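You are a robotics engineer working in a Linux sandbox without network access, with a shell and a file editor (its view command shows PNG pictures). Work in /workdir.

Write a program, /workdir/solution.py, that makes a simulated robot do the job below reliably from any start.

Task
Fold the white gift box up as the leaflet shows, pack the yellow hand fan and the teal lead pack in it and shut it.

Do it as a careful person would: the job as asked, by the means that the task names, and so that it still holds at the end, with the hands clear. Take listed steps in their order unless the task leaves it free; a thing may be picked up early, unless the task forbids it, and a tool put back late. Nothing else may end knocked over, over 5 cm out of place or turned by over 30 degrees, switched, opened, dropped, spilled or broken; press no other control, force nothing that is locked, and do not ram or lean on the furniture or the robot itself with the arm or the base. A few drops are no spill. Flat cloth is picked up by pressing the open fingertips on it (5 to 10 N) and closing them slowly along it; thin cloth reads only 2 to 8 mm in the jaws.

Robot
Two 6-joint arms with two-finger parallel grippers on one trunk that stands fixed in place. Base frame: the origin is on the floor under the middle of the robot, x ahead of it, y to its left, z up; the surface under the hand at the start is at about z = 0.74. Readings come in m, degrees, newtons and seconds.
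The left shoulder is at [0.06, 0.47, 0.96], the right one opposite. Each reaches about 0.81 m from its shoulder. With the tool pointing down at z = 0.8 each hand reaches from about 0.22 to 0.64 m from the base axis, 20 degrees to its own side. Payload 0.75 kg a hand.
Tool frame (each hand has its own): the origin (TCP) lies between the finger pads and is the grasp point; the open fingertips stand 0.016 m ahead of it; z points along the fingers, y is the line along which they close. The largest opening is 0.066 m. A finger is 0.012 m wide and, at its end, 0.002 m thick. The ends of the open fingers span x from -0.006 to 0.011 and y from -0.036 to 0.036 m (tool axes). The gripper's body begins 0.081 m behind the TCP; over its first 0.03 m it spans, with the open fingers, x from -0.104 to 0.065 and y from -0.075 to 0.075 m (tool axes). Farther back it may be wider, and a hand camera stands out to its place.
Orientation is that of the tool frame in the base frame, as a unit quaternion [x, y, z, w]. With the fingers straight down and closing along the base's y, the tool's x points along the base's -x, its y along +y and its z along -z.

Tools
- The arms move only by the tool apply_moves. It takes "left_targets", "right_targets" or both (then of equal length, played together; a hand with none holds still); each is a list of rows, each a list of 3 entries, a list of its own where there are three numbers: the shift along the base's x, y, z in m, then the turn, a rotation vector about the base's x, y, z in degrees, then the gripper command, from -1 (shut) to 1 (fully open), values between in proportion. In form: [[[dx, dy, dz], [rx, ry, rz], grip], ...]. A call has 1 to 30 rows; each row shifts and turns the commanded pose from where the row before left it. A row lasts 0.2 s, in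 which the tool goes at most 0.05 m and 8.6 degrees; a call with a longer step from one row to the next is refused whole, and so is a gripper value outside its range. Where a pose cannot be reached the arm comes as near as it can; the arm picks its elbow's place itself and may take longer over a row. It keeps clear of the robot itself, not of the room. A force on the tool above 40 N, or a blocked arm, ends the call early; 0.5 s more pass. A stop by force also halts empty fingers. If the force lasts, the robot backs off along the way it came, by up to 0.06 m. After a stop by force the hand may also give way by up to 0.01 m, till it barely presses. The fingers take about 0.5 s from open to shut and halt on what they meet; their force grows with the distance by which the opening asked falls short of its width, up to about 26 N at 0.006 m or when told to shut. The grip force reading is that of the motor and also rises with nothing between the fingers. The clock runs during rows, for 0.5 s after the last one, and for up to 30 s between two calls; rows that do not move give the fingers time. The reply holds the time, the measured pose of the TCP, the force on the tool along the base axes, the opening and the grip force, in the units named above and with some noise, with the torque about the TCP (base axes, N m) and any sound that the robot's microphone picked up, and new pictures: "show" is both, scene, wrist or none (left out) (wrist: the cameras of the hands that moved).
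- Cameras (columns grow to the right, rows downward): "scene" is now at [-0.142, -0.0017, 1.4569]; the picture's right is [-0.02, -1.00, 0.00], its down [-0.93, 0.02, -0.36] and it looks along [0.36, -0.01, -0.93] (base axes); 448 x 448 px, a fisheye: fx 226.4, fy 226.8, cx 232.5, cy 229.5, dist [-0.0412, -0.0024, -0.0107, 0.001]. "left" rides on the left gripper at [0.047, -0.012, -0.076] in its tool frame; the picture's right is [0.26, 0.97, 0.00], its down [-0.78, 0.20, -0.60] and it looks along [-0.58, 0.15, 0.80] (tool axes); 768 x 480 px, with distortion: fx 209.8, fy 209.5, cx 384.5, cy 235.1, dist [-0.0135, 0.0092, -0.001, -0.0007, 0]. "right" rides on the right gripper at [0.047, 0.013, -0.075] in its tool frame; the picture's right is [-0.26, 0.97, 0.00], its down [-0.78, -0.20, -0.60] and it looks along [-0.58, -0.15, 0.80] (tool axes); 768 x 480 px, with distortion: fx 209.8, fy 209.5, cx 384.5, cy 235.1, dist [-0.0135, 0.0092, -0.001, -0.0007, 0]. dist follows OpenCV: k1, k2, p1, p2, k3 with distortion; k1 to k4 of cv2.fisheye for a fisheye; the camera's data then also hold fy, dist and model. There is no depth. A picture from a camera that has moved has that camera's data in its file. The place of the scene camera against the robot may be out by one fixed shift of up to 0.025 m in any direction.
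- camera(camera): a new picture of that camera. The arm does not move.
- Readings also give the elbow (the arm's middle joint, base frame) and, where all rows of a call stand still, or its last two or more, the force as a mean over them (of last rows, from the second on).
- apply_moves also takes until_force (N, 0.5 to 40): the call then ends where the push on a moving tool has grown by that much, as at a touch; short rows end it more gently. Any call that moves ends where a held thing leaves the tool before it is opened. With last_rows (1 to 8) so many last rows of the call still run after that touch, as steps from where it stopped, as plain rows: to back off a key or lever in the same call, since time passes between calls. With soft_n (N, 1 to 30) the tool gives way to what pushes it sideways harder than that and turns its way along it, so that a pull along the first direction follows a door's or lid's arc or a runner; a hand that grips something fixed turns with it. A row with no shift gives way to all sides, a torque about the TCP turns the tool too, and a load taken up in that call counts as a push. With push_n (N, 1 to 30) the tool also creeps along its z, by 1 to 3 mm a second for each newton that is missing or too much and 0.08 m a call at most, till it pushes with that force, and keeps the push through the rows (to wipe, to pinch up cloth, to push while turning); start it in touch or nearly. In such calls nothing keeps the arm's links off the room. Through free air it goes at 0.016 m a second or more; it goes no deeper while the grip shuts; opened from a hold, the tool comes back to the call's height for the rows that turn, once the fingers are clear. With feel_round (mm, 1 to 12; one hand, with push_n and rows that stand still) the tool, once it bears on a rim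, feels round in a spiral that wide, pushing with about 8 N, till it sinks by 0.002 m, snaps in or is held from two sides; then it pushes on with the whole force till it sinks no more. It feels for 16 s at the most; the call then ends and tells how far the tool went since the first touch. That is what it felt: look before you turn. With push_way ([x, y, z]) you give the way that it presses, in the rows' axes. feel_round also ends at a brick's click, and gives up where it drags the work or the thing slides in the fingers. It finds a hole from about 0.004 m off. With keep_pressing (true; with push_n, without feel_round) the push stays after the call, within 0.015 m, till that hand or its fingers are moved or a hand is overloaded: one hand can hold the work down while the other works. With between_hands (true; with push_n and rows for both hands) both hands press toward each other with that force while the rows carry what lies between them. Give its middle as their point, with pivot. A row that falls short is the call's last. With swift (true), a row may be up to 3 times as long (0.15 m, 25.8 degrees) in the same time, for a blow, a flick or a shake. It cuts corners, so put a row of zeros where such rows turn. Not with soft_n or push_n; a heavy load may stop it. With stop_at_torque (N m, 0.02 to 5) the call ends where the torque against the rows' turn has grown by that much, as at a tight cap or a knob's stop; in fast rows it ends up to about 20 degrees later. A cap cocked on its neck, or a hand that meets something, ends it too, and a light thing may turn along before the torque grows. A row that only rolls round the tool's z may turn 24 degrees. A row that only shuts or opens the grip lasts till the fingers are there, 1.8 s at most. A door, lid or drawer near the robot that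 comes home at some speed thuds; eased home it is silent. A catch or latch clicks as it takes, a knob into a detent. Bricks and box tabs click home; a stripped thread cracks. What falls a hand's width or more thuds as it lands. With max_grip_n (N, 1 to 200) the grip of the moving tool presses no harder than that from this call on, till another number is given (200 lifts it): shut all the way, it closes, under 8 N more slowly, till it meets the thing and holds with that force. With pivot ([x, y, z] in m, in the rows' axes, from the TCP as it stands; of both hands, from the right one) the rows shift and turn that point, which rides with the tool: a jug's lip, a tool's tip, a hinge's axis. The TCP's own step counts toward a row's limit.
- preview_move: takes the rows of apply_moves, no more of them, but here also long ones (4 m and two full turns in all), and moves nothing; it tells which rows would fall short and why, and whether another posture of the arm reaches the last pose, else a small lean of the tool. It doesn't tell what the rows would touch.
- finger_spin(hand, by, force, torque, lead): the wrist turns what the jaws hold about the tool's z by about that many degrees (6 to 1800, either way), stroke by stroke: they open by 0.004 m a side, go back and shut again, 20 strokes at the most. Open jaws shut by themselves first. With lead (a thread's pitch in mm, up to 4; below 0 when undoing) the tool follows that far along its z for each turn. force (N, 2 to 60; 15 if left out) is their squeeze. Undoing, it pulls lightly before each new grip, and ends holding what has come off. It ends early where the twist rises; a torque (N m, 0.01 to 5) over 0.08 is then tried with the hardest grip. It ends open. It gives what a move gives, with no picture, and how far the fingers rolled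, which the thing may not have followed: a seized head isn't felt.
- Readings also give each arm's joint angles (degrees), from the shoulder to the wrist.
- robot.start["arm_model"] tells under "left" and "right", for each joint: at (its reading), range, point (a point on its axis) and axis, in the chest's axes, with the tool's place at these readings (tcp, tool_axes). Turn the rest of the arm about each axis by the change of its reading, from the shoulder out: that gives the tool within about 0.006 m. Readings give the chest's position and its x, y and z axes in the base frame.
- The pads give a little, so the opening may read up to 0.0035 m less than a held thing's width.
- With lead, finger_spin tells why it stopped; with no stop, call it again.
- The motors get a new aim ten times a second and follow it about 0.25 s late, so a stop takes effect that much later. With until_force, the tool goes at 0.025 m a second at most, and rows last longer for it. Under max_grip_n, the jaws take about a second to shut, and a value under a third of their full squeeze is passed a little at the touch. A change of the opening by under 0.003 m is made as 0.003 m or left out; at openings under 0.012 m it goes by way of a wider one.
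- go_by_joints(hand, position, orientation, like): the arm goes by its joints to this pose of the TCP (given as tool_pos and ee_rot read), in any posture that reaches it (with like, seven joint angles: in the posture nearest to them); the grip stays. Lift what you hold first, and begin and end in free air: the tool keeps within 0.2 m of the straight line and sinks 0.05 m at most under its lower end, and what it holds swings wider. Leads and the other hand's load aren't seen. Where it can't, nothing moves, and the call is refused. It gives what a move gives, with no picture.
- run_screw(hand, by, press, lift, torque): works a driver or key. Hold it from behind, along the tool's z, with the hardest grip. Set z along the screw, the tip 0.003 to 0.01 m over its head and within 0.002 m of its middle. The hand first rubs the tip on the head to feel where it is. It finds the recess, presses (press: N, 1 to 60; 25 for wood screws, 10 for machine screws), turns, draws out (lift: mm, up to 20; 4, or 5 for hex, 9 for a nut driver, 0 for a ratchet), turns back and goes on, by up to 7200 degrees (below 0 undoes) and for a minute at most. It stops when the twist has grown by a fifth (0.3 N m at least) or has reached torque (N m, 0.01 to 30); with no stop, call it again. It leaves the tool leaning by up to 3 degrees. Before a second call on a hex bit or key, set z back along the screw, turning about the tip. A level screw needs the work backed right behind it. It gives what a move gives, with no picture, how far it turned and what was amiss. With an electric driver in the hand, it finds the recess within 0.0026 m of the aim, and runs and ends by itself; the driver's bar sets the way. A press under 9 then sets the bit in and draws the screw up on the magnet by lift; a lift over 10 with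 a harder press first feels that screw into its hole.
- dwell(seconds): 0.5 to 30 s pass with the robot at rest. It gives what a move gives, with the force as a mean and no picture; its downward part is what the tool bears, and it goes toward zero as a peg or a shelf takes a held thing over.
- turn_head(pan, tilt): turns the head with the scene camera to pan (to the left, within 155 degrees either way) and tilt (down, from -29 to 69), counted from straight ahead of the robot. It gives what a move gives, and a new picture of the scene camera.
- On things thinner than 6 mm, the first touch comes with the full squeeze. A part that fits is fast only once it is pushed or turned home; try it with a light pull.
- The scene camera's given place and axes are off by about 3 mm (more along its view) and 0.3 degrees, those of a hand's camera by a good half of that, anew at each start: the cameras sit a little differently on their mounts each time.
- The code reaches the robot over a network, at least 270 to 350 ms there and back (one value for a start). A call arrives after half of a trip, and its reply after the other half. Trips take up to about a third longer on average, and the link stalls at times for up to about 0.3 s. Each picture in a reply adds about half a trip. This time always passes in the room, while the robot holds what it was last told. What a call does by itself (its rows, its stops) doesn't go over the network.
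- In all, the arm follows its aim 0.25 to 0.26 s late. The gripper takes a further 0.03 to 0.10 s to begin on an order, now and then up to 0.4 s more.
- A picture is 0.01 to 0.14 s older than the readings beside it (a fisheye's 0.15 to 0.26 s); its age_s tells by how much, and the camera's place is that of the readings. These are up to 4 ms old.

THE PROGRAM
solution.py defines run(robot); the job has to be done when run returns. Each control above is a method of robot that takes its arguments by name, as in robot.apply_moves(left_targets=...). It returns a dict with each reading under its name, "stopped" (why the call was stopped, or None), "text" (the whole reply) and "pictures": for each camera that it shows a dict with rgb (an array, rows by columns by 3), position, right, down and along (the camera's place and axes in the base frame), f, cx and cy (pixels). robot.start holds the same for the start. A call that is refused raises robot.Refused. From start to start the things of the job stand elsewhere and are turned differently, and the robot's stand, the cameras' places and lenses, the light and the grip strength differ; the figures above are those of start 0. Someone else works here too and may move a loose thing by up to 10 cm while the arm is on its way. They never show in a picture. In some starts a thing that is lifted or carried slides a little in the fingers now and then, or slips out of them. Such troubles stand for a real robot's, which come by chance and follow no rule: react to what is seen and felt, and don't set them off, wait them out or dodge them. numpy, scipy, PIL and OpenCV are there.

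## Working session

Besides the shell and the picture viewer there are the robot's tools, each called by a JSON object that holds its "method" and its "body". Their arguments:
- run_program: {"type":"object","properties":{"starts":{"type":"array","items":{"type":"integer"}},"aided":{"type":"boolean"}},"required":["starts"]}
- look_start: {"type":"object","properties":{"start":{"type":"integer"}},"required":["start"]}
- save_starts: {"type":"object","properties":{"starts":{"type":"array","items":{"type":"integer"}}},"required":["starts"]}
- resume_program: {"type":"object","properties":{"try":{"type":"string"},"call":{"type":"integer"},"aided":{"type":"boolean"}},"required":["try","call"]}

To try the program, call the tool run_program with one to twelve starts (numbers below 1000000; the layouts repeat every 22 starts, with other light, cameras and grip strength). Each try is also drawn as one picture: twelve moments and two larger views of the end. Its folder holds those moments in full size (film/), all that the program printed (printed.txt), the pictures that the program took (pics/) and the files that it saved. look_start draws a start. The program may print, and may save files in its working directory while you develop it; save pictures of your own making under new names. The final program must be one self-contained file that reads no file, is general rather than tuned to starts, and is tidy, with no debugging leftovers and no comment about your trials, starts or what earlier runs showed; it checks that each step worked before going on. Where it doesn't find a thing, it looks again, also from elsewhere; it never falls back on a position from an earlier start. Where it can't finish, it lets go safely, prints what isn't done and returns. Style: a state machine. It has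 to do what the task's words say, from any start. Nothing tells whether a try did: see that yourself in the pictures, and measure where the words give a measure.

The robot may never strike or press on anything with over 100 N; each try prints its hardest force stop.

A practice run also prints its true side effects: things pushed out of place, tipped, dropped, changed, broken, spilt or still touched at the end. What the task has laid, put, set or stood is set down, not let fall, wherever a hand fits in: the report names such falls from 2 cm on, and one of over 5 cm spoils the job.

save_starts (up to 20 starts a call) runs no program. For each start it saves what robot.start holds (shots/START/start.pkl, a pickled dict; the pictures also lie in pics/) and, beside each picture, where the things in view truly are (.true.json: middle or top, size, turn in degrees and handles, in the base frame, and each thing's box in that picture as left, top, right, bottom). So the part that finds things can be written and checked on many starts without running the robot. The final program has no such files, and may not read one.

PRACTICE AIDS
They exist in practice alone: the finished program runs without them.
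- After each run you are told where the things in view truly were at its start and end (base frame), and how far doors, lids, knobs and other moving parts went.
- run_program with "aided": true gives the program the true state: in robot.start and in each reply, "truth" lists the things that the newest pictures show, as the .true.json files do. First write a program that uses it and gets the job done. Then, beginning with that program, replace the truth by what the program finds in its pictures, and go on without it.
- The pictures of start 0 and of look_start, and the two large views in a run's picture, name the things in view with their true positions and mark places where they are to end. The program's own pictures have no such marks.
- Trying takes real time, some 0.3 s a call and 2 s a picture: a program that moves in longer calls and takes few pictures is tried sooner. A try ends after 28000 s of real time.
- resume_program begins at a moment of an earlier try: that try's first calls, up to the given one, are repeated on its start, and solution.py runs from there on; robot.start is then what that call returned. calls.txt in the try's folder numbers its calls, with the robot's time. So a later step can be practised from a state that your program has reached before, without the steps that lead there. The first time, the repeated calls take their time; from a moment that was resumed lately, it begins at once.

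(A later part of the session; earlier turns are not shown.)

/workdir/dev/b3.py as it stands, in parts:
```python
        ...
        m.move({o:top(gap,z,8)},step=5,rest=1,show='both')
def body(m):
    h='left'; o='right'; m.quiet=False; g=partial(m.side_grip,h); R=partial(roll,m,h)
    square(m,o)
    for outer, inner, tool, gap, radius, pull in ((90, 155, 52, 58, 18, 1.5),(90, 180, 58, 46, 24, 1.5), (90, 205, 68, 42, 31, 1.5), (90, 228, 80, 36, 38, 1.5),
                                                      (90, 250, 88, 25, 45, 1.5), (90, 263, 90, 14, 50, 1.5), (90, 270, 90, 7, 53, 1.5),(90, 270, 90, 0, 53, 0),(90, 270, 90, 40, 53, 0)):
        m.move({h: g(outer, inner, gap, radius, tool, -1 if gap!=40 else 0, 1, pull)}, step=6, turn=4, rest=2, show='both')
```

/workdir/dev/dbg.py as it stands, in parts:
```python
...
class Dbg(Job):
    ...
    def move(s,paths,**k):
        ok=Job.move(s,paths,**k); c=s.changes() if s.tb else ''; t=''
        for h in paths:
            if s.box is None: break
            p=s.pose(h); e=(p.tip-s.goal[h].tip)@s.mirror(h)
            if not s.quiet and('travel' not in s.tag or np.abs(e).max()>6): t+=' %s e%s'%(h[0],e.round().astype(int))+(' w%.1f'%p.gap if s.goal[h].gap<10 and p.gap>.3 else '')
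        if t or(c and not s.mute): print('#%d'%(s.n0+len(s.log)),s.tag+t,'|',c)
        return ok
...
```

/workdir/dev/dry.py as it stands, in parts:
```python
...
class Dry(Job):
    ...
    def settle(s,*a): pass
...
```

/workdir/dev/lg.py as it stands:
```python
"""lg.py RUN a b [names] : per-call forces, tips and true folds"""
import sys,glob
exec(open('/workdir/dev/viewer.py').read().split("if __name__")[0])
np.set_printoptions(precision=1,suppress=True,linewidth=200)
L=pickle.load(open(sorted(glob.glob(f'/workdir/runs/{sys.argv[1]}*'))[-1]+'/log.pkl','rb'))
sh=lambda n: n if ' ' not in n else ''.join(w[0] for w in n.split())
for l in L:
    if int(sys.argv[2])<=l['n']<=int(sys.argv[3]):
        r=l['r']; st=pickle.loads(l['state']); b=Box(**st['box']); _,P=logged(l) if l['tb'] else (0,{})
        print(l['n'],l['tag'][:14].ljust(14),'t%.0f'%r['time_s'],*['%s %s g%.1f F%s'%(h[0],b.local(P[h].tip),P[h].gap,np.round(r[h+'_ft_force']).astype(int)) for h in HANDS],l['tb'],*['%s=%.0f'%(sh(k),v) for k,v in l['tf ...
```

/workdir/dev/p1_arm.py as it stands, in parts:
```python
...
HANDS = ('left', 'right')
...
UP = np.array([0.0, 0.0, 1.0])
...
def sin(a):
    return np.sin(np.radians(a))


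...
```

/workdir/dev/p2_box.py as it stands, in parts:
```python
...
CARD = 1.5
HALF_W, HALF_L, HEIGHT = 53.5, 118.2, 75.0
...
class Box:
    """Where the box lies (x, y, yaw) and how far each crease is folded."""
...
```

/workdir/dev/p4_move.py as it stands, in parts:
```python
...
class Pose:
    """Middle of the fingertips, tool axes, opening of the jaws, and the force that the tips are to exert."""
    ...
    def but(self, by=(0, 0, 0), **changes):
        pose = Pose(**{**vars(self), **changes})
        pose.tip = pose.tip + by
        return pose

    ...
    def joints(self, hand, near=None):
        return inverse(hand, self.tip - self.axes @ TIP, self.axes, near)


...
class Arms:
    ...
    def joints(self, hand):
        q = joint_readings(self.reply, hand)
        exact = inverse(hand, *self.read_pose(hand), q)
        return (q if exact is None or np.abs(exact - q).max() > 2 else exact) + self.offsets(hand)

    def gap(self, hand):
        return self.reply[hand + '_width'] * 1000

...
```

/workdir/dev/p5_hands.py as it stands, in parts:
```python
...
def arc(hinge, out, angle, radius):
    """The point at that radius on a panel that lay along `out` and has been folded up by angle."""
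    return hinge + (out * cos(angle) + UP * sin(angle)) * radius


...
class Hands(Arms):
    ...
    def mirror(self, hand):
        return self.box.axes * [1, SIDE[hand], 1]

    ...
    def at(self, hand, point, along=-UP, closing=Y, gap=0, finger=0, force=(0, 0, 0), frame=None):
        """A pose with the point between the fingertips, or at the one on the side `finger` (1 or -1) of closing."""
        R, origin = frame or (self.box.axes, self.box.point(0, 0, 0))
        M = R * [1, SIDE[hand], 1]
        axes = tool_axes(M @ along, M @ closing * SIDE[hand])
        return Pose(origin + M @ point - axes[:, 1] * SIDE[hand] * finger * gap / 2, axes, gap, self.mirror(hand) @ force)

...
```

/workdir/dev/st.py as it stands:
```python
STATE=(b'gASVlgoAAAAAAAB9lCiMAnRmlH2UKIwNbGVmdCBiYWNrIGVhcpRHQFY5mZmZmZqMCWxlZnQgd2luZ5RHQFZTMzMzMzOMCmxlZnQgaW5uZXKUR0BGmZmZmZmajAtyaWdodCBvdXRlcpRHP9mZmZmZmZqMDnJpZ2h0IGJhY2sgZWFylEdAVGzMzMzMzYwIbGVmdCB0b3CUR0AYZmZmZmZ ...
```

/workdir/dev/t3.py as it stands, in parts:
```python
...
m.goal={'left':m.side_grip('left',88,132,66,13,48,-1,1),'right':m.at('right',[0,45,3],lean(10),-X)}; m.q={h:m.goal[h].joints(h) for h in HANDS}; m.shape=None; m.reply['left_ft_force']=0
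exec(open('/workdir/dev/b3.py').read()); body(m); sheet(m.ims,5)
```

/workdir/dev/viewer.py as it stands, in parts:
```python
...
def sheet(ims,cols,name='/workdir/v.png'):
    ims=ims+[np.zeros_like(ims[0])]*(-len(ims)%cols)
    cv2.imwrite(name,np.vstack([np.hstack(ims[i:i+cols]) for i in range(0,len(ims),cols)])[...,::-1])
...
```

{"method": "resume_program", "body": {"try": "038_start2", "call": 116, "aided": true}}

```text
start 2: the program ran to its end; ended at 352 s after 14 calls; force stops 0; side effects: gift box right back ear is still touched; gift box left inner is still touched; picture: runs/042_start2/film.png
truly, at the start (base frame, m): white gift box middle [0.312, 0.018, 0.741], turned -86.0 degrees; yellow hand fan middle [0.448, 0.446, 0.774], turned -15.0 degrees; white gift box inside top [0.316, 0.018, 0.742], turned -86.0 degrees; teal lead pack middle [0.44, -0.285, 0.751], turned -155.0 degrees; white gift box left back ear middle [0.393, 0.163, 0.741], turned to 0.0 degrees (shut 90.0, open 0.0); white gift box left lid wing middle [0.484, 0.167, 0.741], turned to 0.0 degrees (shut 90.0, open 0.0); white gift box left inner wall middle [0.298, 0.253, 0.741], turned to 0.0 degrees (shut 90.0, open 0.0); white gift box right outer wall middle [0.322, -0.138, 0.741], turned to -0.0 degrees (shut 90.0, open 0.0); white gift box right back ear middle [0.41, -0.116, 0.741], turned to 0.0 degrees (shut 90.0, open 0.0); white gift box left wall top middle [0.3, 0.214, 0.741], turned to 0.0 degrees (shut 90.0, open 0.0); white gift box back wall middle [0.403, 0.024, 0.741], turned to -0.0 degrees (shut 90.0, open 0.0); white gift box right wall top middle [0.324, -0.177, 0.741], turned to 0.0 degrees (shut 90.0, open 0.0); white gift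 box left outer wall middle [0.303, 0.174, 0.741], turned to -0.0 degrees (shut 90.0, open 0.0); white gift box right front ear middle [0.232, -0.127, 0.741], turned to -0.0 degrees (shut 90.0, open 0.0); white gift box front wall middle [0.222, 0.013, 0.741], turned to -0.0 degrees (shut 90.0, open 0.0); white gift box right inner wall middle [0.327, -0.216, 0.741], turned to 0.0 degrees (shut 90.0, open 0.0)
truly, at the end (base frame, m): white gift box middle [0.391, 0.004, 0.741], turned -89.0 degrees; yellow hand fan middle [0.448, 0.446, 0.774], turned -15.0 degrees; white gift box inside top [0.395, 0.004, 0.742], turned -89.0 degrees; teal lead pack middle [0.445, -0.299, 0.751], turned -166.0 degrees; white gift box left inner wall middle [0.389, 0.104, 0.787], turned to 115.3 degrees (shut 90.0, open 0.0); white gift box left outer wall middle [0.388, 0.123, 0.779], turned to 89.1 degrees (shut 90.0, open 0.0); white gift box left wall top middle [0.388, 0.122, 0.818], turned to 38.2 degrees (shut 90.0, open 0.0); white gift box left front ear middle [0.355, 0.119, 0.779], turned to 89.4 degrees (shut 90.0, open 0.0); white gift box right back ear middle [0.424, -0.115, 0.776], turned to 79.9 degrees (shut 90.0, open 0.0); white gift box right front ear middle [0.36, -0.121, 0.779], turned to 68.9 degrees (shut 90.0, open 0.0); white gift box right outer wall middle [0.395, -0.152, 0.741], turned to 0.3 degrees (shut 90.0, open 0.0); white gift box right wall top middle [0.396, -0.192, 0.741], turned to 0.0 degrees (shut 90.0, open 0.0); white gift box right lid wing middle [0.496, -0.108, 0.848], turned to 81.2 degrees (shut 90.0, open 0.0); white gift box left lid wing middle [0.491, 0.117, 0.849], turned to 89.2 degrees (shut 90.0, open 0.0); white gift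 box back wall middle [0.444, 0.005, 0.779], turned to 90.9 degrees (shut 90.0, open 0.0); white gift box front wall middle [0.334, 0.003, 0.778], turned to 84.7 degrees (shut 90.0, open 0.0)
truly, parts that move: white gift box left back ear turns from 90 (shut) to 0 (open) degrees: 0 at the start, 0 to 89.5 on the way, 89.5 at the end; white gift box left lid wing turns from 90 (shut) to 0 (open) degrees: 0 at the start, 0 to 89.3 on the way, 89.2 at the end; white gift box left inner wall turns from 90 (shut) to 0 (open) degrees: 0 at the start, 0 to 138.4 on the way, 115.3 at the end; white gift box right outer wall turns from 90 (shut) to 0 (open) degrees: -0 at the start, -0 to 0.5 on the way, 0.3 at the end; white gift box right back ear turns from 90 (shut) to 0 (open) degrees: 0 at the start, 0 to 84.1 on the way, 79.9 at the end; white gift box left wall top turns from 90 (shut) to 0 (open) degrees: 0 at the start, 0 to 53.4 on the way, 38.2 at the end; white gift box back wall turns from 90 (shut) to 0 (open) degrees: -0 at the start, -0 to 92 on the way, 90.9 at the end; white gift box right wall top turns from 90 (shut) to 0 (open) degrees: 0 at the start, -0.2 to 0 on the way, 0 at the end
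#117 square r e[ 0  0 -1] | 
#118 square r e[0 1 1] | 
#119 square r e[-2  1  1] | 
#120 square r e[-2  0  1] | box=(389,-3,3.0,0)
#121 square r e[-2  0  1] | rbe=80
#122  l e[-3 -3 -2] | back=92 li=66 lo=90 lt=11
#123  l e[-3 -4  0] | li=80 lt=14
#124  l e[-3 -4  1] | front=85 li=98 lt=16
#125  l e[-3 -4 -2] | li=123
#126  l e[-2 -3 -2] | li=138 lt=20
  !! 127 stopped in row 4 (left hand): the held thing left the tool; the commanded pose is now the measured one []
#127  l e[0 0 0] | li=131 lt=40
  !! 128 stopped in row 4 (left hand): the held thing left the tool; the commanded pose is now the measured one []
#128  l e[0 0 0] w7.3 | box=(390,-3,2.0,0) li=126 lt=52 rbe=82
#129  l e[3 0 4] w5.0 | box=(392,-4,2.0,1) rbe=84
#130  l e[3 0 4] | box=(391,4,1.0,0) li=115 lt=38 rbe=80
real 46 (391, 4, 1.0, 0) back=91 front=85 lbe=90 lfe=89 li=115 lo=89 lt=38 lw=89 lid=-88 rbe=80 rfe=69 rw=81
```

```bash
cd /workdir; python3 dev/lg.py 040 117 135 lo lt li front back; python3 dev/lg.py 042 117 135 lo lt li front back;  cat runs/040_start2/solution.py 2>/dev/null | tail -12; ls runs/040_start2
```

```text
117                t323 l [ -0.1 113.9  54.9] g50.8 F[ 1 -2  6] r [ -3.6 -44.    0.6] g0.0 F[ 2  0 18] (388, -3, 3.0, 0) li=83 lt=15 back=76 lo=90 front=76
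118                t326 l [  0.2 117.2  50.5] g51.5 F[ 0  1 18] r [ -3.6 -44.    0.6] g0.0 F[ 2  0 17] (388, -3, 3.0, 0) li=68 lt=51 back=76 lo=87 front=76
119                t328 l [  0.3 117.3  49.1] g53.2 F[-1  3 27] r [ -3.6 -44.    0.6] g0.0 F[ 3  0 16] (388, -3, 3.0, 0) li=65 lt=54 back=76 lo=88 front=76
120                t329 l [ -0.  116.3  49.2] g53.7 F[ 0  2 34] r [ -3.6 -44.    0.6] g0.0 F[ 1  0 17] (388, -3, 3.0, 0) li=63 lt=57 back=76 lo=88 front=76
121                t331 l [ -0.8 116.6  46.4] g64.8 F[ 1 -1  0] r [ -3.4 -44.2   1.4] g0.0 F[-3 -2  3] (388, -3, 3.0, 0) li=61 lt=48 back=76 lo=86 front=76
122                t332 l [  3.3 111.9  55.4] g52.5 F[2 0 3] r [ -2.9 -43.7   1.9] g0.0 F[ 0 -2  1] (388, -3, 3.0, 0) li=59 lt=36 back=76 lo=84 front=76
123                t335 l [  4.5 109.9  58.7] g45.7 F[-1  2 -3] r [ -2.9 -43.7   1.9] g0.0 F[0 0 1] (388, -3, 3.0, 0) li=68 lt=39 back=76 lo=82 front=76
124                t338 l [  5.6 105.4  66.4] g36.5 F[-6  3 10] r [ -2.9 -43.7   1.9] g0.0 F[0 0 0] (388, -3, 3.0, 0) li=82 lt=27 back=76 lo=87 front=77
125                t340 l [  5.2 101.8  68.3] g29.3 F[-6  3 13] r [ -2.9 -43.7   1.9] g0.0 F[0 0 0] (388, -3, 3.0, 0) li=111 lt=2 back=76 lo=90 front=77
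126                t341 l [  5.1 100.4  68.4] g27.5 F[-7  3 14] r [ -3.7 -43.1   1.9] g0.0 F[ 0 -1  0] (388, -3, 3.0, 0) li=122 lt=-8 back=76 lo=91 front=78
127                t343 l [  6.1 101.5  68. ] g21.3 F[-11   8  18] r [ -3.7 -43.1   1.9] g0.0 F[-1  0  1] (388, -3, 3.0, 0) li=127 lt=-7 back=76 lo=93 front=78
128                t346 l [  4.8 112.4  50.8] g40.0 F[ 7 -9 -4] r [ -3.7 -43.1   1.9] g0.0 F[-1 -1  1] (388, -3, 3.0, 0) li=120 lt=25 back=76 lo=90 front=78
117 square         t324 l [  0.5 135.7  66.5] g65.8 F[-5  4  4] r [   0.2 -124.5   80.5] g66.0 F[2 2 3] (388, -3, 3.0, 0) li=45 lt=6 back=76 lo=89 front=76
118 square         t326 l [  0.8 135.4  66.2] g66.0 F[-4  3  3] r [  -0.4 -125.4   70.9] g65.3 F[ 1  4 19] (388, -3, 3.0, 0) li=45 lt=6 back=76 lo=89 front=76
119 square         t328 l [  0.8 135.4  66.2] g65.8 F[-4  3  2] r [  -1.8 -125.2   69.3] g53.5 F[-2  0 16] (388, -3, 3.0, 0) li=46 lt=6 back=76 lo=88 front=76
120 square         t330 l [  1.4 135.   66.7] g66.0 F[-3  3  3] r [  -1.5 -124.9   66.3] g41.0 F[-1  1 18] (389, -3, 3.0, 0) li=46 lt=6 back=76 lo=89 front=76
121 square         t332 l [  1.4 135.   66.7] g65.8 F[-3  3  2] r [  -1.7 -125.1   63.3] g31.2 F[-1  1 19] (389, -3, 3.0, 0) li=46 lt=6 back=76 lo=89 front=76
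122                t334 l [ -2.7 119.6  67.8] g58.0 F[-4  4  1] r [  -1.6 -124.6   63.3] g31.0 F[-2  1 18] (389, -3, 3.0, 0) li=66 lt=11 back=92 lo=90 front=76
123                t336 l [ -3.1 105.4  67.9] g46.0 F[-6  5  2] r [  -1.4 -124.4   64.2] g31.0 F[-1  1 19] (389, -3, 3.0, 0) li=80 lt=14 back=92 lo=90 front=76
124                t338 l [ -3.1 100.7  58.7] g43.2 F[-6  6  3] r [  -1.  -125.2   63.7] g31.8 F[-2 -1 19] (389, -3, 3.0, 0) li=98 lt=16 back=91 lo=90 front=85
125                t341 l [ -3.1 101.8  45.3] g36.5 F[-5  7  3] r [  -0.8 -124.9   63.7] g31.8 F[-1  0 18] (389, -3, 3.0, 0) li=123 lt=16 back=91 lo=90 front=85
126                t343 l [ -2.2 106.3  32.7] g24.8 F[-6  6  3] r [  -0.8 -124.9   63.7] g31.8 F[-1  1 17] (389, -3, 3.0, 0) li=138 lt=20 back=91 lo=90 front=85
127                t345 l [ -2.3 110.7  24.8] g14.3 F[ 0 -1 -1] r [  -1.2 -124.1   64.6] g31.8 F[-1  2  6] (389, -3, 3.0, 0) li=131 lt=40 back=91 lo=90 front=85
128                t348 l [  0.9 112.6  25.4] g7.3 F[0 0 0] r [  -0.9 -123.9   64.6] g32.0 F[1 1 2] (390, -3, 2.0, 0) li=126 lt=52 back=91 lo=90 front=85
129                t349 l [  2.4 112.1  26.8] g5.0 F[-6  9  1] r [  -0.9 -123.9   64.6] g32.0 F[0 0 1] (392, -4, 2.0, 1) li=126 lt=53 back=91 lo=90 front=85
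130                t352 l [  2.6 112.3  26.8] g40.0 F[ 2 -2  0] r [  -0.9 -123.9   64.6] g32.0 F[0 1 0] (391, 4, 1.0, 0) li=115 lt=38 back=91 lo=89 front=85
        peak=arc(np.array([0,HALF_L,75.85]),Y,90+top,4.7)+arc(0,Y,90+a,.75)
        tip=peak+arc(0,Y,180+a,d)
        gap=(119+slack-tip[1])/sin(a)
        return m.at(h,tip,X*sin(8)-arc(0,Y,a,1),-arc(0,Y,a+90,1),gap,-1,-down*UP)
    m.move({h:[g(90,160,60,12,32,-1,1),g(90,185,50,12,24,-1,1),ruler(22,13,11,0,6)]},step=6,turn=4,rest=1,show='both')
    for top,down in((20,10),(45,14),(75,18),(90,22)):
        p=ruler(22,top,11,down,6).but(gap=46); m.move({h:ruler(22,top,11,down,17.2+119-ruler(22,top,11).tip[1]*0-119-(118.2-(arc(np.array([0,HALF_L,75.85]),Y,90+top,4.7)+arc(0,Y,202,11))[1]))},rest=2,show='wrist'); print(m.felt(h),m.reply['left_ft_force'],m.goal[h].gap,m.gap(h))
    m.move({h:ruler(22,80,11,0,4)},rest=1,show='wrist')
    for outer, inner, tool, gap, radius in ((90, 215, 45, 46, 22), (90, 235, 72, 36, 28), (90, 252, 86, 25, 32), (90, 263, 90, 14, 34)):
        m.move({h: g(outer, inner, gap, radius, tool, -1, 1)}, step=6, turn=4, rest=1, show='wrist')
    m.move({h:g(90,270,0,34,90,-1,1)},rest=3,show='both')
    m.move({h:g(90,270,40,34,90,0,-2)},rest=5,show='both')
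calls.txt
film
film.png
log.pkl
pics
printed.txt
solution.py
```

```bash
cd /workdir; python3 - <<'E'
s=open('dev/b3.py').read()
s=s[:s.index('def body')]+'''def body(m):
    h='left'; o='right'; m.quiet=False; g=partial(m.side_grip,h); R=partial(roll,m,h)
    m.move({h:[g(90,160,60,12,32,-1,1),g(90,185,52,12,24,-1,1),R(202,22,11,13,0,6).but(gap=50)]},step=6,turn=4,rest=1,show='both')
    for t,down in((20,8),(50,11),(75,13),(90,15)):
        m.move({h:R(202,22,11,t,down,6).but(gap=50)},rest=2,show='wrist'); print(m.reply['left_ft_force'],m.goal[h].gap,m.gap(h))
    m.move({h:R(203,23,11,80,0,2)},rest=1,show='wrist')
    for inner,tool,r in((215,48,18),(235,70,22),(252,84,26),(264,90,30)):
        m.move({h:R(inner,tool,r,85,0,2)}, step=6, turn=4, rest=1, show='wrist')
    m.move({h:R(270,90,30,90).but(gap=0)},rest=3,show='both')
    m.move({h:R(270,90,30,90).but(gap=40)},rest=5,show='both')
'''
open('dev/b3.py','w').write(s)
E
./mr b3 042_start2 121
```

```text
square 331.6
```

{"method": "resume_program", "body": {"try": "042_start2", "call": 121, "aided": true}}

```text
start 2: the program ran to its end; ended at 359 s after 12 calls; force stops 0; side effects: gift box right back ear is still touched; gift box left inner is still touched; picture: runs/043_start2/film.png
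truly, at the start (base frame, m): white gift box middle [0.312, 0.018, 0.741], turned -86.0 degrees; yellow hand fan middle [0.448, 0.446, 0.774], turned -15.0 degrees; white gift box inside top [0.316, 0.018, 0.742], turned -86.0 degrees; teal lead pack middle [0.44, -0.285, 0.751], turned -155.0 degrees; white gift box left back ear middle [0.393, 0.163, 0.741], turned to 0.0 degrees (shut 90.0, open 0.0); white gift box left lid wing middle [0.484, 0.167, 0.741], turned to 0.0 degrees (shut 90.0, open 0.0); white gift box left inner wall middle [0.298, 0.253, 0.741], turned to 0.0 degrees (shut 90.0, open 0.0); white gift box right outer wall middle [0.322, -0.138, 0.741], turned to -0.0 degrees (shut 90.0, open 0.0); white gift box right back ear middle [0.41, -0.116, 0.741], turned to 0.0 degrees (shut 90.0, open 0.0); white gift box left wall top middle [0.3, 0.214, 0.741], turned to 0.0 degrees (shut 90.0, open 0.0); white gift box back wall middle [0.403, 0.024, 0.741], turned to -0.0 degrees (shut 90.0, open 0.0); white gift box right wall top middle [0.324, -0.177, 0.741], turned to 0.0 degrees (shut 90.0, open 0.0); white gift box left outer wall middle [0.303, 0.174, 0.741], turned to -0.0 degrees (shut 90.0, open 0.0); white gift box right front ear middle [0.232, -0.127, 0.741], turned to -0.0 degrees (shut 90.0, open 0.0); white gift box front wall middle [0.222, 0.013, 0.741], turned to -0.0 degrees (shut 90.0, open 0.0); white gift box right inner wall middle [0.327, -0.216, 0.741], turned to 0.0 degrees (shut 90.0, open 0.0)
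truly, at the end (base frame, m): white gift box middle [0.389, -0.002, 0.741], turned -87.0 degrees; yellow hand fan middle [0.448, 0.446, 0.774], turned -15.0 degrees; white gift box inside top [0.393, -0.002, 0.742], turned -87.0 degrees; teal lead pack middle [0.445, -0.299, 0.751], turned -166.0 degrees; white gift box left wall top middle [0.383, 0.115, 0.818], turned to 52.4 degrees (shut 90.0, open 0.0); white gift box left inner wall middle [0.384, 0.098, 0.786], turned to 103.3 degrees (shut 90.0, open 0.0); white gift box left outer wall middle [0.383, 0.116, 0.779], turned to 89.0 degrees (shut 90.0, open 0.0); white gift box left front ear middle [0.35, 0.112, 0.78], turned to 89.3 degrees (shut 90.0, open 0.0); white gift box right back ear middle [0.424, -0.121, 0.776], turned to 79.9 degrees (shut 90.0, open 0.0); white gift box right front ear middle [0.36, -0.128, 0.779], turned to 69.0 degrees (shut 90.0, open 0.0); white gift box right outer wall middle [0.396, -0.158, 0.741], turned to 0.2 degrees (shut 90.0, open 0.0); white gift box right wall top middle [0.398, -0.198, 0.741], turned to -0.0 degrees (shut 90.0, open 0.0); white gift box right lid wing middle [0.496, -0.112, 0.848], turned to 81.2 degrees (shut 90.0, open 0.0); white gift box left lid wing middle [0.485, 0.113, 0.849], turned to 89.3 degrees (shut 90.0, open 0.0); white gift box back wall middle [0.441, 0.0, 0.779], turned to 91.2 degrees (shut 90.0, open 0.0); white gift box front wall middle [0.332, -0.005, 0.778], turned to 84.3 degrees (shut 90.0, open 0.0)
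truly, parts that move: white gift box left back ear turns from 90 (shut) to 0 (open) degrees: 0 at the start, 0 to 89.4 on the way, 89.4 at the end; white gift box left lid wing turns from 90 (shut) to 0 (open) degrees: 0 at the start, 0 to 89.3 on the way, 89.3 at the end; white gift box left inner wall turns from 90 (shut) to 0 (open) degrees: 0 at the start, 0 to 123.5 on the way, 103.3 at the end; white gift box right outer wall turns from 90 (shut) to 0 (open) degrees: -0 at the start, -0 to 0.4 on the way, 0.2 at the end; white gift box right back ear turns from 90 (shut) to 0 (open) degrees: 0 at the start, 0 to 82 on the way, 79.9 at the end; white gift box left wall top turns from 90 (shut) to 0 (open) degrees: 0 at the start, 0 to 65.8 on the way, 52.4 at the end; white gift box back wall turns from 90 (shut) to 0 (open) degrees: -0 at the start, -0 to 92 on the way, 91.2 at the end; white gift box right wall top turns from 90 (shut) to 0 (open) degrees: 0 at the start, -0.2 to 0 on the way, -0 at the end
#122  l e[ 0 -2  1] | back=92 li=82 lt=16
#123  l e[ 0  1 -2] | li=95 lt=21
[-1.1, 0.7, 16.0] 50 52.0
#124  l e[-1  3 -1] | li=61 lo=86 lt=63
[-1.5, 2.1, 21.5] 50 52.0
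#125  l e[0 2 1] | li=59 lt=65
[-2.3, 2.3, 25.1] 50 52.5
#126  l e[0 2 2] | 
[-2.1, 2.1, 29.2] 50 53.0
#127  l e[-1  1 -1] | li=64 lt=58
#128  l e[ 0  0 -2] | li=83 lt=50
#129  l e[ 1 -2  1] | li=104 lo=88 lt=42
#130  l e[ 1 -2  0] | front=85 li=115 lo=90 lt=47
#131  l e[ 0 -1 -1] | li=124 lt=53
#132  l e[ 0 -3 -1] w5.0 | box=(389,-2,3.0,0) li=121 lt=59
#133  l e[ 0 -3 -1] | li=104 lt=53
real 39 (389, -2, 3.0, 0) back=91 front=84 lbe=90 lfe=89 li=104 lo=89 lt=53 lw=89 lid=-88 rbe=80 rfe=69 rw=81
```

```bash
cd /workdir; python3 - <<'E'
s=open('dev/b3.py').read()
s=s[:s.index('def body')]+'''def body(m):
    h='left'; o='right'; m.quiet=False; g=partial(m.side_grip,h); R=partial(roll,m,h)
    m.move({o:m.goal[o].but(-2*UP,gap=18)},rest=2,show='both')
    m.move({h:[g(90,160,60,12,32,-1,1),g(90,185,52,12,24,-1,1),R(202,22,11,13,0,6).but(gap=50)]},step=6,turn=4,rest=1,show='both')
    for t,down,inw in((20,7,1),(50,10,2),(75,12,2),(90,14,2)):
        p=R(202,22,11,t,down,6).but(gap=50); m.move({h:p.but(force=p.force-m.mirror(h)@Y*inw)},rest=2,show='both'); print(m.reply['left_ft_force'],m.goal[h].gap,m.gap(h))
    m.move({h:R(203,23,11,80,0,2)},rest=1,show='wrist')
    for inner,tool,r in((215,48,18),(235,70,22),(252,84,26),(264,90,30)):
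        m.move({h:R(inner,tool,r,85,0,2)}, step=6, turn=4, rest=1, show='wrist')
    m.move({h:R(270,90,30,90).but(gap=0)},rest=3,show='both')
    m.move({h:R(270,90,30,90).but(gap=40)},rest=5,show='both')
'''
open('dev/b3.py','w').write(s)
E
./mr b3 042_start2 121
```

```text
square 331.6
```

{"method": "resume_program", "body": {"try": "042_start2", "call": 121, "aided": true}}

```text
start 2: the program ran to its end; ended at 361 s after 13 calls; force stops 0; side effects: gift box right back ear is still touched; gift box left inner is still touched; picture: runs/044_start2/film.png
truly, at the start (base frame, m): white gift box middle [0.312, 0.018, 0.741], turned -86.0 degrees; yellow hand fan middle [0.448, 0.446, 0.774], turned -15.0 degrees; white gift box inside top [0.316, 0.018, 0.742], turned -86.0 degrees; teal lead pack middle [0.44, -0.285, 0.751], turned -155.0 degrees; white gift box left back ear middle [0.393, 0.163, 0.741], turned to 0.0 degrees (shut 90.0, open 0.0); white gift box left lid wing middle [0.484, 0.167, 0.741], turned to 0.0 degrees (shut 90.0, open 0.0); white gift box left inner wall middle [0.298, 0.253, 0.741], turned to 0.0 degrees (shut 90.0, open 0.0); white gift box right outer wall middle [0.322, -0.138, 0.741], turned to -0.0 degrees (shut 90.0, open 0.0); white gift box right back ear middle [0.41, -0.116, 0.741], turned to 0.0 degrees (shut 90.0, open 0.0); white gift box left wall top middle [0.3, 0.214, 0.741], turned to 0.0 degrees (shut 90.0, open 0.0); white gift box back wall middle [0.403, 0.024, 0.741], turned to -0.0 degrees (shut 90.0, open 0.0); white gift box right wall top middle [0.324, -0.177, 0.741], turned to 0.0 degrees (shut 90.0, open 0.0); white gift box left outer wall middle [0.303, 0.174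, 0.741], turned to -0.0 degrees (shut 90.0, open 0.0); white gift box right front ear middle [0.232, -0.127, 0.741], turned to -0.0 degrees (shut 90.0, open 0.0); white gift box front wall middle [0.222, 0.013, 0.741], turned to -0.0 degrees (shut 90.0, open 0.0); white gift box right inner wall middle [0.327, -0.216, 0.741], turned to 0.0 degrees (shut 90.0, open 0.0)
truly, at the end (base frame, m): white gift box middle [0.391, -0.002, 0.741], turned -88.0 degrees; yellow hand fan middle [0.448, 0.446, 0.774], turned -15.0 degrees; white gift box inside top [0.395, -0.002, 0.742], turned -88.0 degrees; teal lead pack middle [0.445, -0.299, 0.751], turned -166.0 degrees; white gift box left wall top middle [0.387, 0.117, 0.818], turned to 33.6 degrees (shut 90.0, open 0.0); white gift box left inner wall middle [0.388, 0.093, 0.791], turned to 109.2 degrees (shut 90.0, open 0.0); white gift box left outer wall middle [0.387, 0.117, 0.779], turned to 88.1 degrees (shut 90.0, open 0.0); white gift box left front ear middle [0.354, 0.113, 0.779], turned to 89.2 degrees (shut 90.0, open 0.0); white gift box right front ear middle [0.36, -0.128, 0.779], turned to 69.0 degrees (shut 90.0, open 0.0); white gift box right back ear middle [0.424, -0.121, 0.776], turned to 80.0 degrees (shut 90.0, open 0.0); white gift box right outer wall middle [0.396, -0.158, 0.741], turned to 0.3 degrees (shut 90.0, open 0.0); white gift box right wall top middle [0.397, -0.198, 0.741], turned to 0.0 degrees (shut 90.0, open 0.0); white gift box left lid wing middle [0.489, 0.111, 0.849], turned to 89.3 degrees (shut 90.0, open 0.0); white gift box right lid wing middle [0.496, -0.113, 0.848], turned to 81.2 degrees (shut 90.0, open 0.0); white gift box back wall middle [0.444, -0.001, 0.779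], turned to 91.2 degrees (shut 90.0, open 0.0); white gift box right inner wall middle [0.398, -0.237, 0.742], turned to -0.0 degrees (shut 90.0, open 0.0)
truly, parts that move: white gift box left back ear turns from 90 (shut) to 0 (open) degrees: 0 at the start, 0 to 0 on the way, 0 at the end; white gift box left lid wing turns from 90 (shut) to 0 (open) degrees: 0 at the start, 0 to 89.3 on the way, 89.3 at the end; white gift box left inner wall turns from 90 (shut) to 0 (open) degrees: 0 at the start, 0 to 132.8 on the way, 109.2 at the end; white gift box right outer wall turns from 90 (shut) to 0 (open) degrees: -0 at the start, -0 to 0.4 on the way, 0.3 at the end; white gift box right back ear turns from 90 (shut) to 0 (open) degrees: 0 at the start, 0 to 80.3 on the way, 80 at the end; white gift box left wall top turns from 90 (shut) to 0 (open) degrees: 0 at the start, 0 to 51.5 on the way, 33.6 at the end; white gift box back wall turns from 90 (shut) to 0 (open) degrees: -0 at the start, -0 to 92 on the way, 91.2 at the end; white gift box right wall top turns from 90 (shut) to 0 (open) degrees: 0 at the start, 0 to 0 on the way, 0 at the end
#122  r e[-3  1 -2] | back=92
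#123  l e[ 0 -2  1] | li=82 lt=16
#124  l e[ 0  0 -1] | li=95 lt=18
[-0.4, 1.2, 13.2] 50 51.5
#125  l e[-1 -1  1] | lt=20
[0.0, 3.5, 18.8] 50 51.7
#126  l e[-3 -1  0] | lo=86 lt=33
[0.1, 2.3, 21.1] 50 52.2
#127  l e[-3 -1  1] | li=91 lt=37
[0.7, -0.1, 23.6] 50 52.5
#128  l e[-2 -1 -2] | box=(388,-3,3.0,0) li=89 lt=35
#129  l e[1 0 0] | box=(389,-3,3.0,0) li=106 lt=23
  !! 130 stopped in row 7 (left hand): the held thing left the tool; the commanded pose is now the measured one []
#130  l e[0 0 0] | li=119 lo=88 lt=20
#131  l e[ 4 -3  7] | box=(390,-2,2.0,0) li=124 lo=90 lt=30
#132  l e[ 4 -4  9] | li=133 lt=33
#133  l e[ 5 -3  8] w4.7 | box=(391,-2,2.0,0) front=85 li=128 lt=52
#134  l e[ 5 -3  9] | li=109 lo=88 lt=34
real 42 (391, -2, 2.0, 0) back=91 front=85 lbe=90 lfe=89 li=109 lo=88 lt=34 lw=89 lid=-88 rbe=80 rfe=69 rw=81
```

```bash
cd /workdir; python3 dev/ov.py 042 117:rraw 118:rraw 120:rraw 121:rraw
```

```text
(no output)
```

View /workdir/v.png

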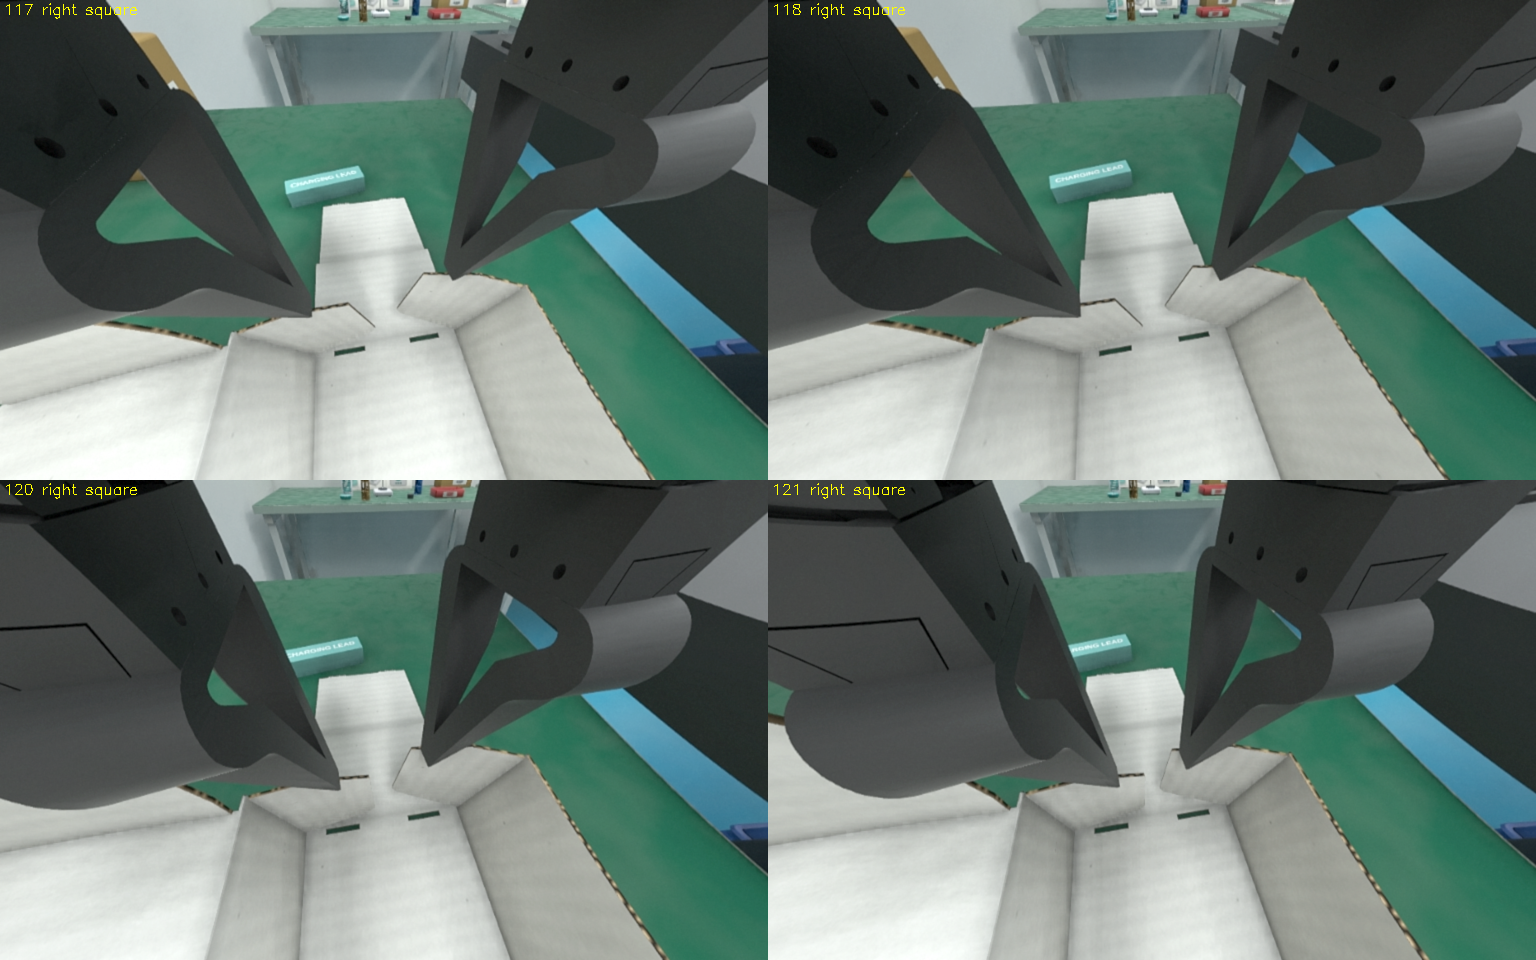

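```bash
cd /workdir
cat > dev/b4.py <<'E'
def sg(m,hand,outer,top,inner,gap=0,radius=50,tool=None,finger=0,off=0,ahead=8,force=(0,0,0)):
    m.shape=Box(m.box.place,{**m.box.folds,hand+' outer':outer,hand+' top':top-outer,hand+' inner':inner-top})
    point=arc(arc(arc(np.array([0,HALF_L,CARD/2]),Y,outer,75.1),Y,top,4.7),Y,inner,radius)-arc(0,Y,inner+90,off)
    tool=inner if tool is None else tool
    return m.at(hand,point,X*sin(ahead)-arc(0,Y,tool,1),-arc(0,Y,tool+90,1),gap,finger,force)
def body(m):
    h='left'; o='right'; m.quiet=False; g=partial(sg,m,h)
    m.move({h:[g(88,90,90,0,50,ahead=4),g(88,90,90,8,50,ahead=0)]},step=10,turn=4,rest=1,show='both'); m.settle(h)
    m.move({h:[g(88,90,90,8,0,ahead=0),g(88,90,90,8,-6,ahead=0)]},step=10,rest=1,show='both')
    m.move({h:g(88,90,90,0,-6,ahead=0)},rest=3,show='both')
    for a,b in((65,95),(40,105),(20,115),(10,122)):
        m.move({h:g(a,b,b,0,-6,ahead=0)},step=8,turn=4,rest=1,show='both')
    m.move({h:[g(25,112,112,0,-6,ahead=0),g(42,104,104,0,-6,ahead=0),g(42,104,104,16,-6,ahead=0)]},step=8,turn=4,rest=1,show='both')
    m.move({h:g(42,104,104,30,90,ahead=0)},step=15,rest=2,show='both')
E
sed -i 's#dev/b3.py#dev/%s.py'"'"'%sys.argv[1]+'"'"'#' dev/t3.py; cat > dev/t3.py <<'E'
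import sys
exec(open('/workdir/dev/dry.py').read().split("if __name__=='__main__':\n    a=sys")[0])
exec(open('/workdir/dev/st.py').read()); import base64; d=pickle.loads(base64.b64decode(STATE[0]))
m=Dry(d['box']['place']); m.box.folds.update(d['box']['folds']); m.headroom=d['headroom']; m.tb=(376,-2,4); m.gauge=0; m.eyes=sys.argv[2] if len(sys.argv)>2 else ''
m.goal={h:Pose(**g) for h,g in d['goal'].items()}; m.q={h:m.goal[h].joints(h) for h in HANDS}; m.shape=None; m.reply['left_ft_force']=0
if len(sys.argv)>3: m.only=list(map(int,sys.argv[3:]))
exec(open('/workdir/dev/%s.py'%sys.argv[1]).read()); body(m)
if m.ims: sheet(m.ims,5)
E
./mr b4 038_start2 111; timeout 100 python3 dev/t3.py b4
```

```text
raise_side 304.8
  6  {ld405/left wing: 0.0}
  7  {lrail/left back ear: 3.5, lcam/left front ear: 2.1, ld405/left wing: 0.0}
```

{"method": "resume_program", "body": {"try": "038_start2", "call": 111, "aided": true}}

```text
start 2: the program ran to its end; ended at 332 s after 9 calls; force stops 0; side effects: gift box is still touched; picture: runs/045_start2/film.png
truly, at the start (base frame, m): white gift box middle [0.312, 0.018, 0.741], turned -86.0 degrees; yellow hand fan middle [0.448, 0.446, 0.774], turned -15.0 degrees; white gift box inside top [0.316, 0.018, 0.742], turned -86.0 degrees; teal lead pack middle [0.44, -0.285, 0.751], turned -155.0 degrees; white gift box left back ear middle [0.393, 0.163, 0.741], turned to 0.0 degrees (shut 90.0, open 0.0); white gift box left lid wing middle [0.484, 0.167, 0.741], turned to 0.0 degrees (shut 90.0, open 0.0); white gift box left inner wall middle [0.298, 0.253, 0.741], turned to 0.0 degrees (shut 90.0, open 0.0); white gift box right outer wall middle [0.322, -0.138, 0.741], turned to -0.0 degrees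 (shut 90.0, open 0.0); white gift box right back ear middle [0.41, -0.116, 0.741], turned to 0.0 degrees (shut 90.0, open 0.0); white gift box left wall top middle [0.3, 0.214, 0.741], turned to 0.0 degrees (shut 90.0, open 0.0); white gift box back wall middle [0.403, 0.024, 0.741], turned to -0.0 degrees (shut 90.0, open 0.0); white gift box right wall top middle [0.324, -0.177, 0.741], turned to 0.0 degrees (shut 90.0, open 0.0); white gift box left outer wall middle [0.303, 0.174, 0.741], turned to -0.0 degrees (shut 90.0, open 0.0); white gift box right front ear middle [0.232, -0.127, 0.741], turned to -0.0 degrees (shut 90.0, open 0.0); white gift box front wall middle [0.222, 0.013, 0.741], turned to -0.0 degrees (shut 90.0, open 0.0); white gift box right inner wall middle [0.327, -0.216, 0.741], turned to 0.0 degrees (shut 90.0, open 0.0)
truly, at the end (base frame, m): white gift box middle [0.389, -0.003, 0.741], turned -88.0 degrees; yellow hand fan middle [0.448, 0.446, 0.774], turned -15.0 degrees; white gift box inside top [0.393, -0.003, 0.742], turned -88.0 degrees; teal lead pack middle [0.445, -0.299, 0.751], turned -166.0 degrees; white gift box back wall middle [0.451, -0.001, 0.778], turned to 77.0 degrees (shut 90.0, open 0.0); white gift box front wall middle [0.327, -0.006, 0.777], turned to 77.0 degrees (shut 90.0, open 0.0); white gift box right front ear middle [0.354, -0.129, 0.781], turned to 68.7 degrees (shut 90.0, open 0.0); white gift box left inner wall middle [0.381, 0.186, 0.806], turned to 69.9 degrees (shut 90.0, open 0.0); white gift box right outer wall middle [0.395, -0.159, 0.741], turned to 0.4 degrees (shut 90.0, open 0.0); white gift box left back ear middle [0.423, 0.118, 0.781], turned to 80.9 degrees (shut 90.0, open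 0.0); white gift box left front ear middle [0.344, 0.12, 0.781], turned to 68.6 degrees (shut 90.0, open 0.0); white gift box left wall top middle [0.381, 0.187, 0.768], turned to 4.7 degrees (shut 90.0, open 0.0); white gift box lid middle [0.51, 0.001, 0.804], turned to -88.4 degrees (shut 90.0, open 0.0); white gift box left outer wall middle [0.383, 0.15, 0.754], turned to 20.4 degrees (shut 90.0, open 0.0); white gift box right wall top middle [0.397, -0.199, 0.741], turned to -0.2 degrees (shut 90.0, open 0.0); white gift box right lid wing middle [0.52, -0.113, 0.831], turned to 81.3 degrees (shut 90.0, open 0.0)
truly, parts that move: white gift box left back ear turns from 90 (shut) to 0 (open) degrees: 0 at the start, 0 to 88.4 on the way, 80.9 at the end; white gift box left lid wing turns from 90 (shut) to 0 (open) degrees: 0 at the start, 0 to 89.6 on the way, 89.3 at the end; white gift box left inner wall turns from 90 (shut) to 0 (open) degrees: 0 at the start, 0 to 122.6 on the way, 69.9 at the end; white gift box right outer wall turns from 90 (shut) to 0 (open) degrees: -0 at the start, -0 to 0.7 on the way, 0.4 at the end; white gift box right back ear turns from 90 (shut) to 0 (open) degrees: 0 at the start, 0 to 82.1 on the way, 81.7 at the end; white gift box left wall top turns from 90 (shut) to 0 (open) degrees: 0 at the start, -2.9 to 17.8 on the way, 4.7 at the end; white gift box back wall turns from 90 (shut) to 0 (open) degrees: -0 at the start, -0 to 79 on the way, 77 at the end; white gift box right wall top turns from 90 (shut) to 0 (open) degrees: 0 at the start, -0.2 to 0 on the way, -0.2 at the end
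#112  l e[ 0  1 -2] w7.7 | lbe=82 lfe=82 li=42 lo=66 lt=6
#113  l e[ 1  4 -1] w13.8 | lfe=69 li=100 lo=33 lt=18
#114  l e[ 1  5 -2] w13.0 | box=(389,-4,2.0,0) lo=31
#115  l e[1 4 0] w4.5 | lo=9 lt=15
#116  l e[ 1 -8 13] w1.8 | li=113 lo=0 lt=0
#117  l e[  1 -23  34] w1.0 | li=118 lt=-2
#118  l e[  2 -28  40] w1.0 | box=(389,-3,2.0,0) li=123
#119  l e[1 0 1] | li=96 lo=4 lt=7
#120  l e[1 0 0] | li=70 lo=20 lt=5
real 33 (389, -3, 2.0, 0) back=77 front=77 lbe=81 lfe=69 li=70 lo=20 lt=5 lw=89 lid=-88 rbe=82 rfe=69 rw=82
```

```bash
cd /workdir; python3 - <<'E'
s=open('dev/b4.py').read()
s=s[:s.index('def body')]+'''def body(m):
    h='left'; o='right'; m.quiet=False; g=partial(sg,m,h,ahead=4)
    m.move({h:[g(3,10,87,16,50),g(3,10,87,16,9),g(3,10,87,0,9)]},step=10,turn=4,rest=3,show='both')
    m.move({h:[g(a,b,c,0,9) for a,b,c in((20,28,88),(45,50,89),(70,72,90),(89,89,90))]},step=10,turn=4,rest=1,show='both')
    m.move({h:[g(89,89,90,14,9,finger=-1,off=1),g(89,89,90,14,-6,finger=-1,off=1)]},step=6,rest=1,show='both')
    m.move({h:g(88,90,90,0,-6)},rest=3,show='both')
    for a,b in((65,92),(40,96),(20,100),(7,104)):
        m.move({h:g(a,b,b,0,-6)},step=8,turn=4,rest=1,show='both')
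    m.move({h:[g(25,102,102,0,-6),g(42,100,100,0,-6),g(42,100,100,20,-6)]},step=8,turn=4,rest=1,show='both')
    m.move({h:g(42,100,100,36,90)},step=15,rest=2,show='both')
'''
open('dev/b4.py','w').write(s)
E
./mr b4 038_start2 108; timeout 100 python3 dev/t3.py b4
```

```text
scoop<raise_side 298.2
```

{"method": "resume_program", "body": {"try": "038_start2", "call": 108, "aided": true}}

```text
start 2: the program ran to its end; ended at 326 s after 10 calls; force stops 0; side effects: gift box is still touched; picture: runs/046_start2/film.png
truly, at the start (base frame, m): white gift box middle [0.312, 0.018, 0.741], turned -86.0 degrees; yellow hand fan middle [0.448, 0.446, 0.774], turned -15.0 degrees; white gift box inside top [0.316, 0.018, 0.742], turned -86.0 degrees; teal lead pack middle [0.44, -0.285, 0.751], turned -155.0 degrees; white gift box left back ear middle [0.393, 0.163, 0.741], turned to 0.0 degrees (shut 90.0, open 0.0); white gift box left lid wing middle [0.484, 0.167, 0.741], turned to 0.0 degrees (shut 90.0, open 0.0); white gift box left inner wall middle [0.298, 0.253, 0.741], turned to 0.0 degrees (shut 90.0, open 0.0); white gift box right outer wall middle [0.322, -0.138, 0.741], turned to -0.0 degrees (shut 90.0, open 0.0); white gift box right back ear middle [0.41, -0.116, 0.741], turned to 0.0 degrees (shut 90.0, open 0.0); white gift box left wall top middle [0.3, 0.214, 0.741], turned to 0.0 degrees (shut 90.0, open 0.0); white gift box back wall middle [0.403, 0.024, 0.741], turned to -0.0 degrees (shut 90.0, open 0.0); white gift box right wall top middle [0.324, -0.177, 0.741], turned to 0.0 degrees (shut 90.0, open 0.0); white gift box left outer wall middle [0.303, 0.174, 0.741], turned to -0.0 degrees (shut 90.0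, open 0.0); white gift box right front ear middle [0.232, -0.127, 0.741], turned to -0.0 degrees (shut 90.0, open 0.0); white gift box front wall middle [0.222, 0.013, 0.741], turned to -0.0 degrees (shut 90.0, open 0.0); white gift box right inner wall middle [0.327, -0.216, 0.741], turned to 0.0 degrees (shut 90.0, open 0.0)
truly, at the end (base frame, m): white gift box middle [0.39, -0.002, 0.741], turned -88.0 degrees; yellow hand fan middle [0.448, 0.446, 0.774], turned -15.0 degrees; white gift box inside top [0.394, -0.002, 0.742], turned -88.0 degrees; teal lead pack middle [0.445, -0.299, 0.751], turned -166.0 degrees; white gift box front wall middle [0.327, -0.004, 0.777], turned to 76.6 degrees (shut 90.0, open 0.0); white gift box back wall middle [0.452, 0.0, 0.778], turned to 76.7 degrees (shut 90.0, open 0.0); white gift box right back ear middle [0.432, -0.12, 0.781], turned to 81.7 degrees (shut 90.0, open 0.0); white gift box left inner wall middle [0.383, 0.179, 0.819], turned to 14.5 degrees (shut 90.0, open 0.0); white gift box right front ear middle [0.354, -0.128, 0.781], turned to 68.7 degrees (shut 90.0, open 0.0); white gift box right outer wall middle [0.395, -0.158, 0.741], turned to 0.3 degrees (shut 90.0, open 0.0); white gift box left wall top middle [0.383, 0.182, 0.78], turned to 51.2 degrees (shut 90.0, open 0.0); white gift box left back ear middle [0.424, 0.119, 0.781], turned to 80.9 degrees (shut 90.0, open 0.0); white gift box left front ear middle [0.345, 0.121, 0.781], turned to 68.6 degrees (shut 90.0, open 0.0); white gift box left outer wall middle [0.384, 0.149, 0.759], turned to 29.2 degrees (shut 90.0, open 0.0); white gift box lid middle [0.512, 0.002, 0.803], turned to -88.2 degrees (shut 90.0, open 0.0); white gift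 box right wall top middle [0.396, -0.198, 0.741], turned to -0.3 degrees (shut 90.0, open 0.0)
truly, parts that move: white gift box left back ear turns from 90 (shut) to 0 (open) degrees: 0 at the start, 0 to 89.3 on the way, 80.9 at the end; white gift box left lid wing turns from 90 (shut) to 0 (open) degrees: 0 at the start, 0 to 89.6 on the way, 89.1 at the end; white gift box left inner wall turns from 90 (shut) to 0 (open) degrees: 0 at the start, -0.3 to 78.5 on the way, 14.5 at the end; white gift box right outer wall turns from 90 (shut) to 0 (open) degrees: -0 at the start, -0 to 0.5 on the way, 0.3 at the end; white gift box right back ear turns from 90 (shut) to 0 (open) degrees: 0 at the start, 0 to 82.1 on the way, 81.7 at the end; white gift box left wall top turns from 90 (shut) to 0 (open) degrees: 0 at the start, -0.1 to 97.3 on the way, 51.2 at the end; white gift box back wall turns from 90 (shut) to 0 (open) degrees: -0 at the start, -0 to 79 on the way, 76.7 at the end; white gift box right wall top turns from 90 (shut) to 0 (open) degrees: 0 at the start, -0.3 to 0 on the way, -0.3 at the end
#109  l e[ 0 -2  2] w0.8 | box=(390,-3,2.0,0) li=78 lo=0 lt=8
#110  l e[ 0 -3  6] w0.8 | front=77 lbe=89 lfe=89 li=1 lo=89 lt=0
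#111  l e[ 1  0 -1] | lbe=86 lfe=86 li=23 lo=77 lt=4
#112  l e[ 1  1 -1] w1.3 | lbe=88 lfe=88 li=6 lo=85
#113  l e[ 1 -2  0] w1.5 | lbe=82 lfe=82 lo=65 lt=27
#114  l e[ 1 -3  1] w1.8 | lfe=71 li=1 lo=40 lt=60
#115  l e[ 0 -2  0] w1.5 | box=(390,-2,2.0,0) lfe=69 lo=19 lt=83
#116  l e[ 0 -3  0] w1.3 | lo=5 lt=97
#117  l e[ 0  1 -2] | li=14 lo=29 lt=51
#118  l e[ 0  0 -3] | 
real 56 (390, -2, 2.0, 0) back=77 front=77 lbe=81 lfe=69 li=14 lo=29 lt=51 lw=89 lid=-88 rbe=82 rfe=69 rw=82
```

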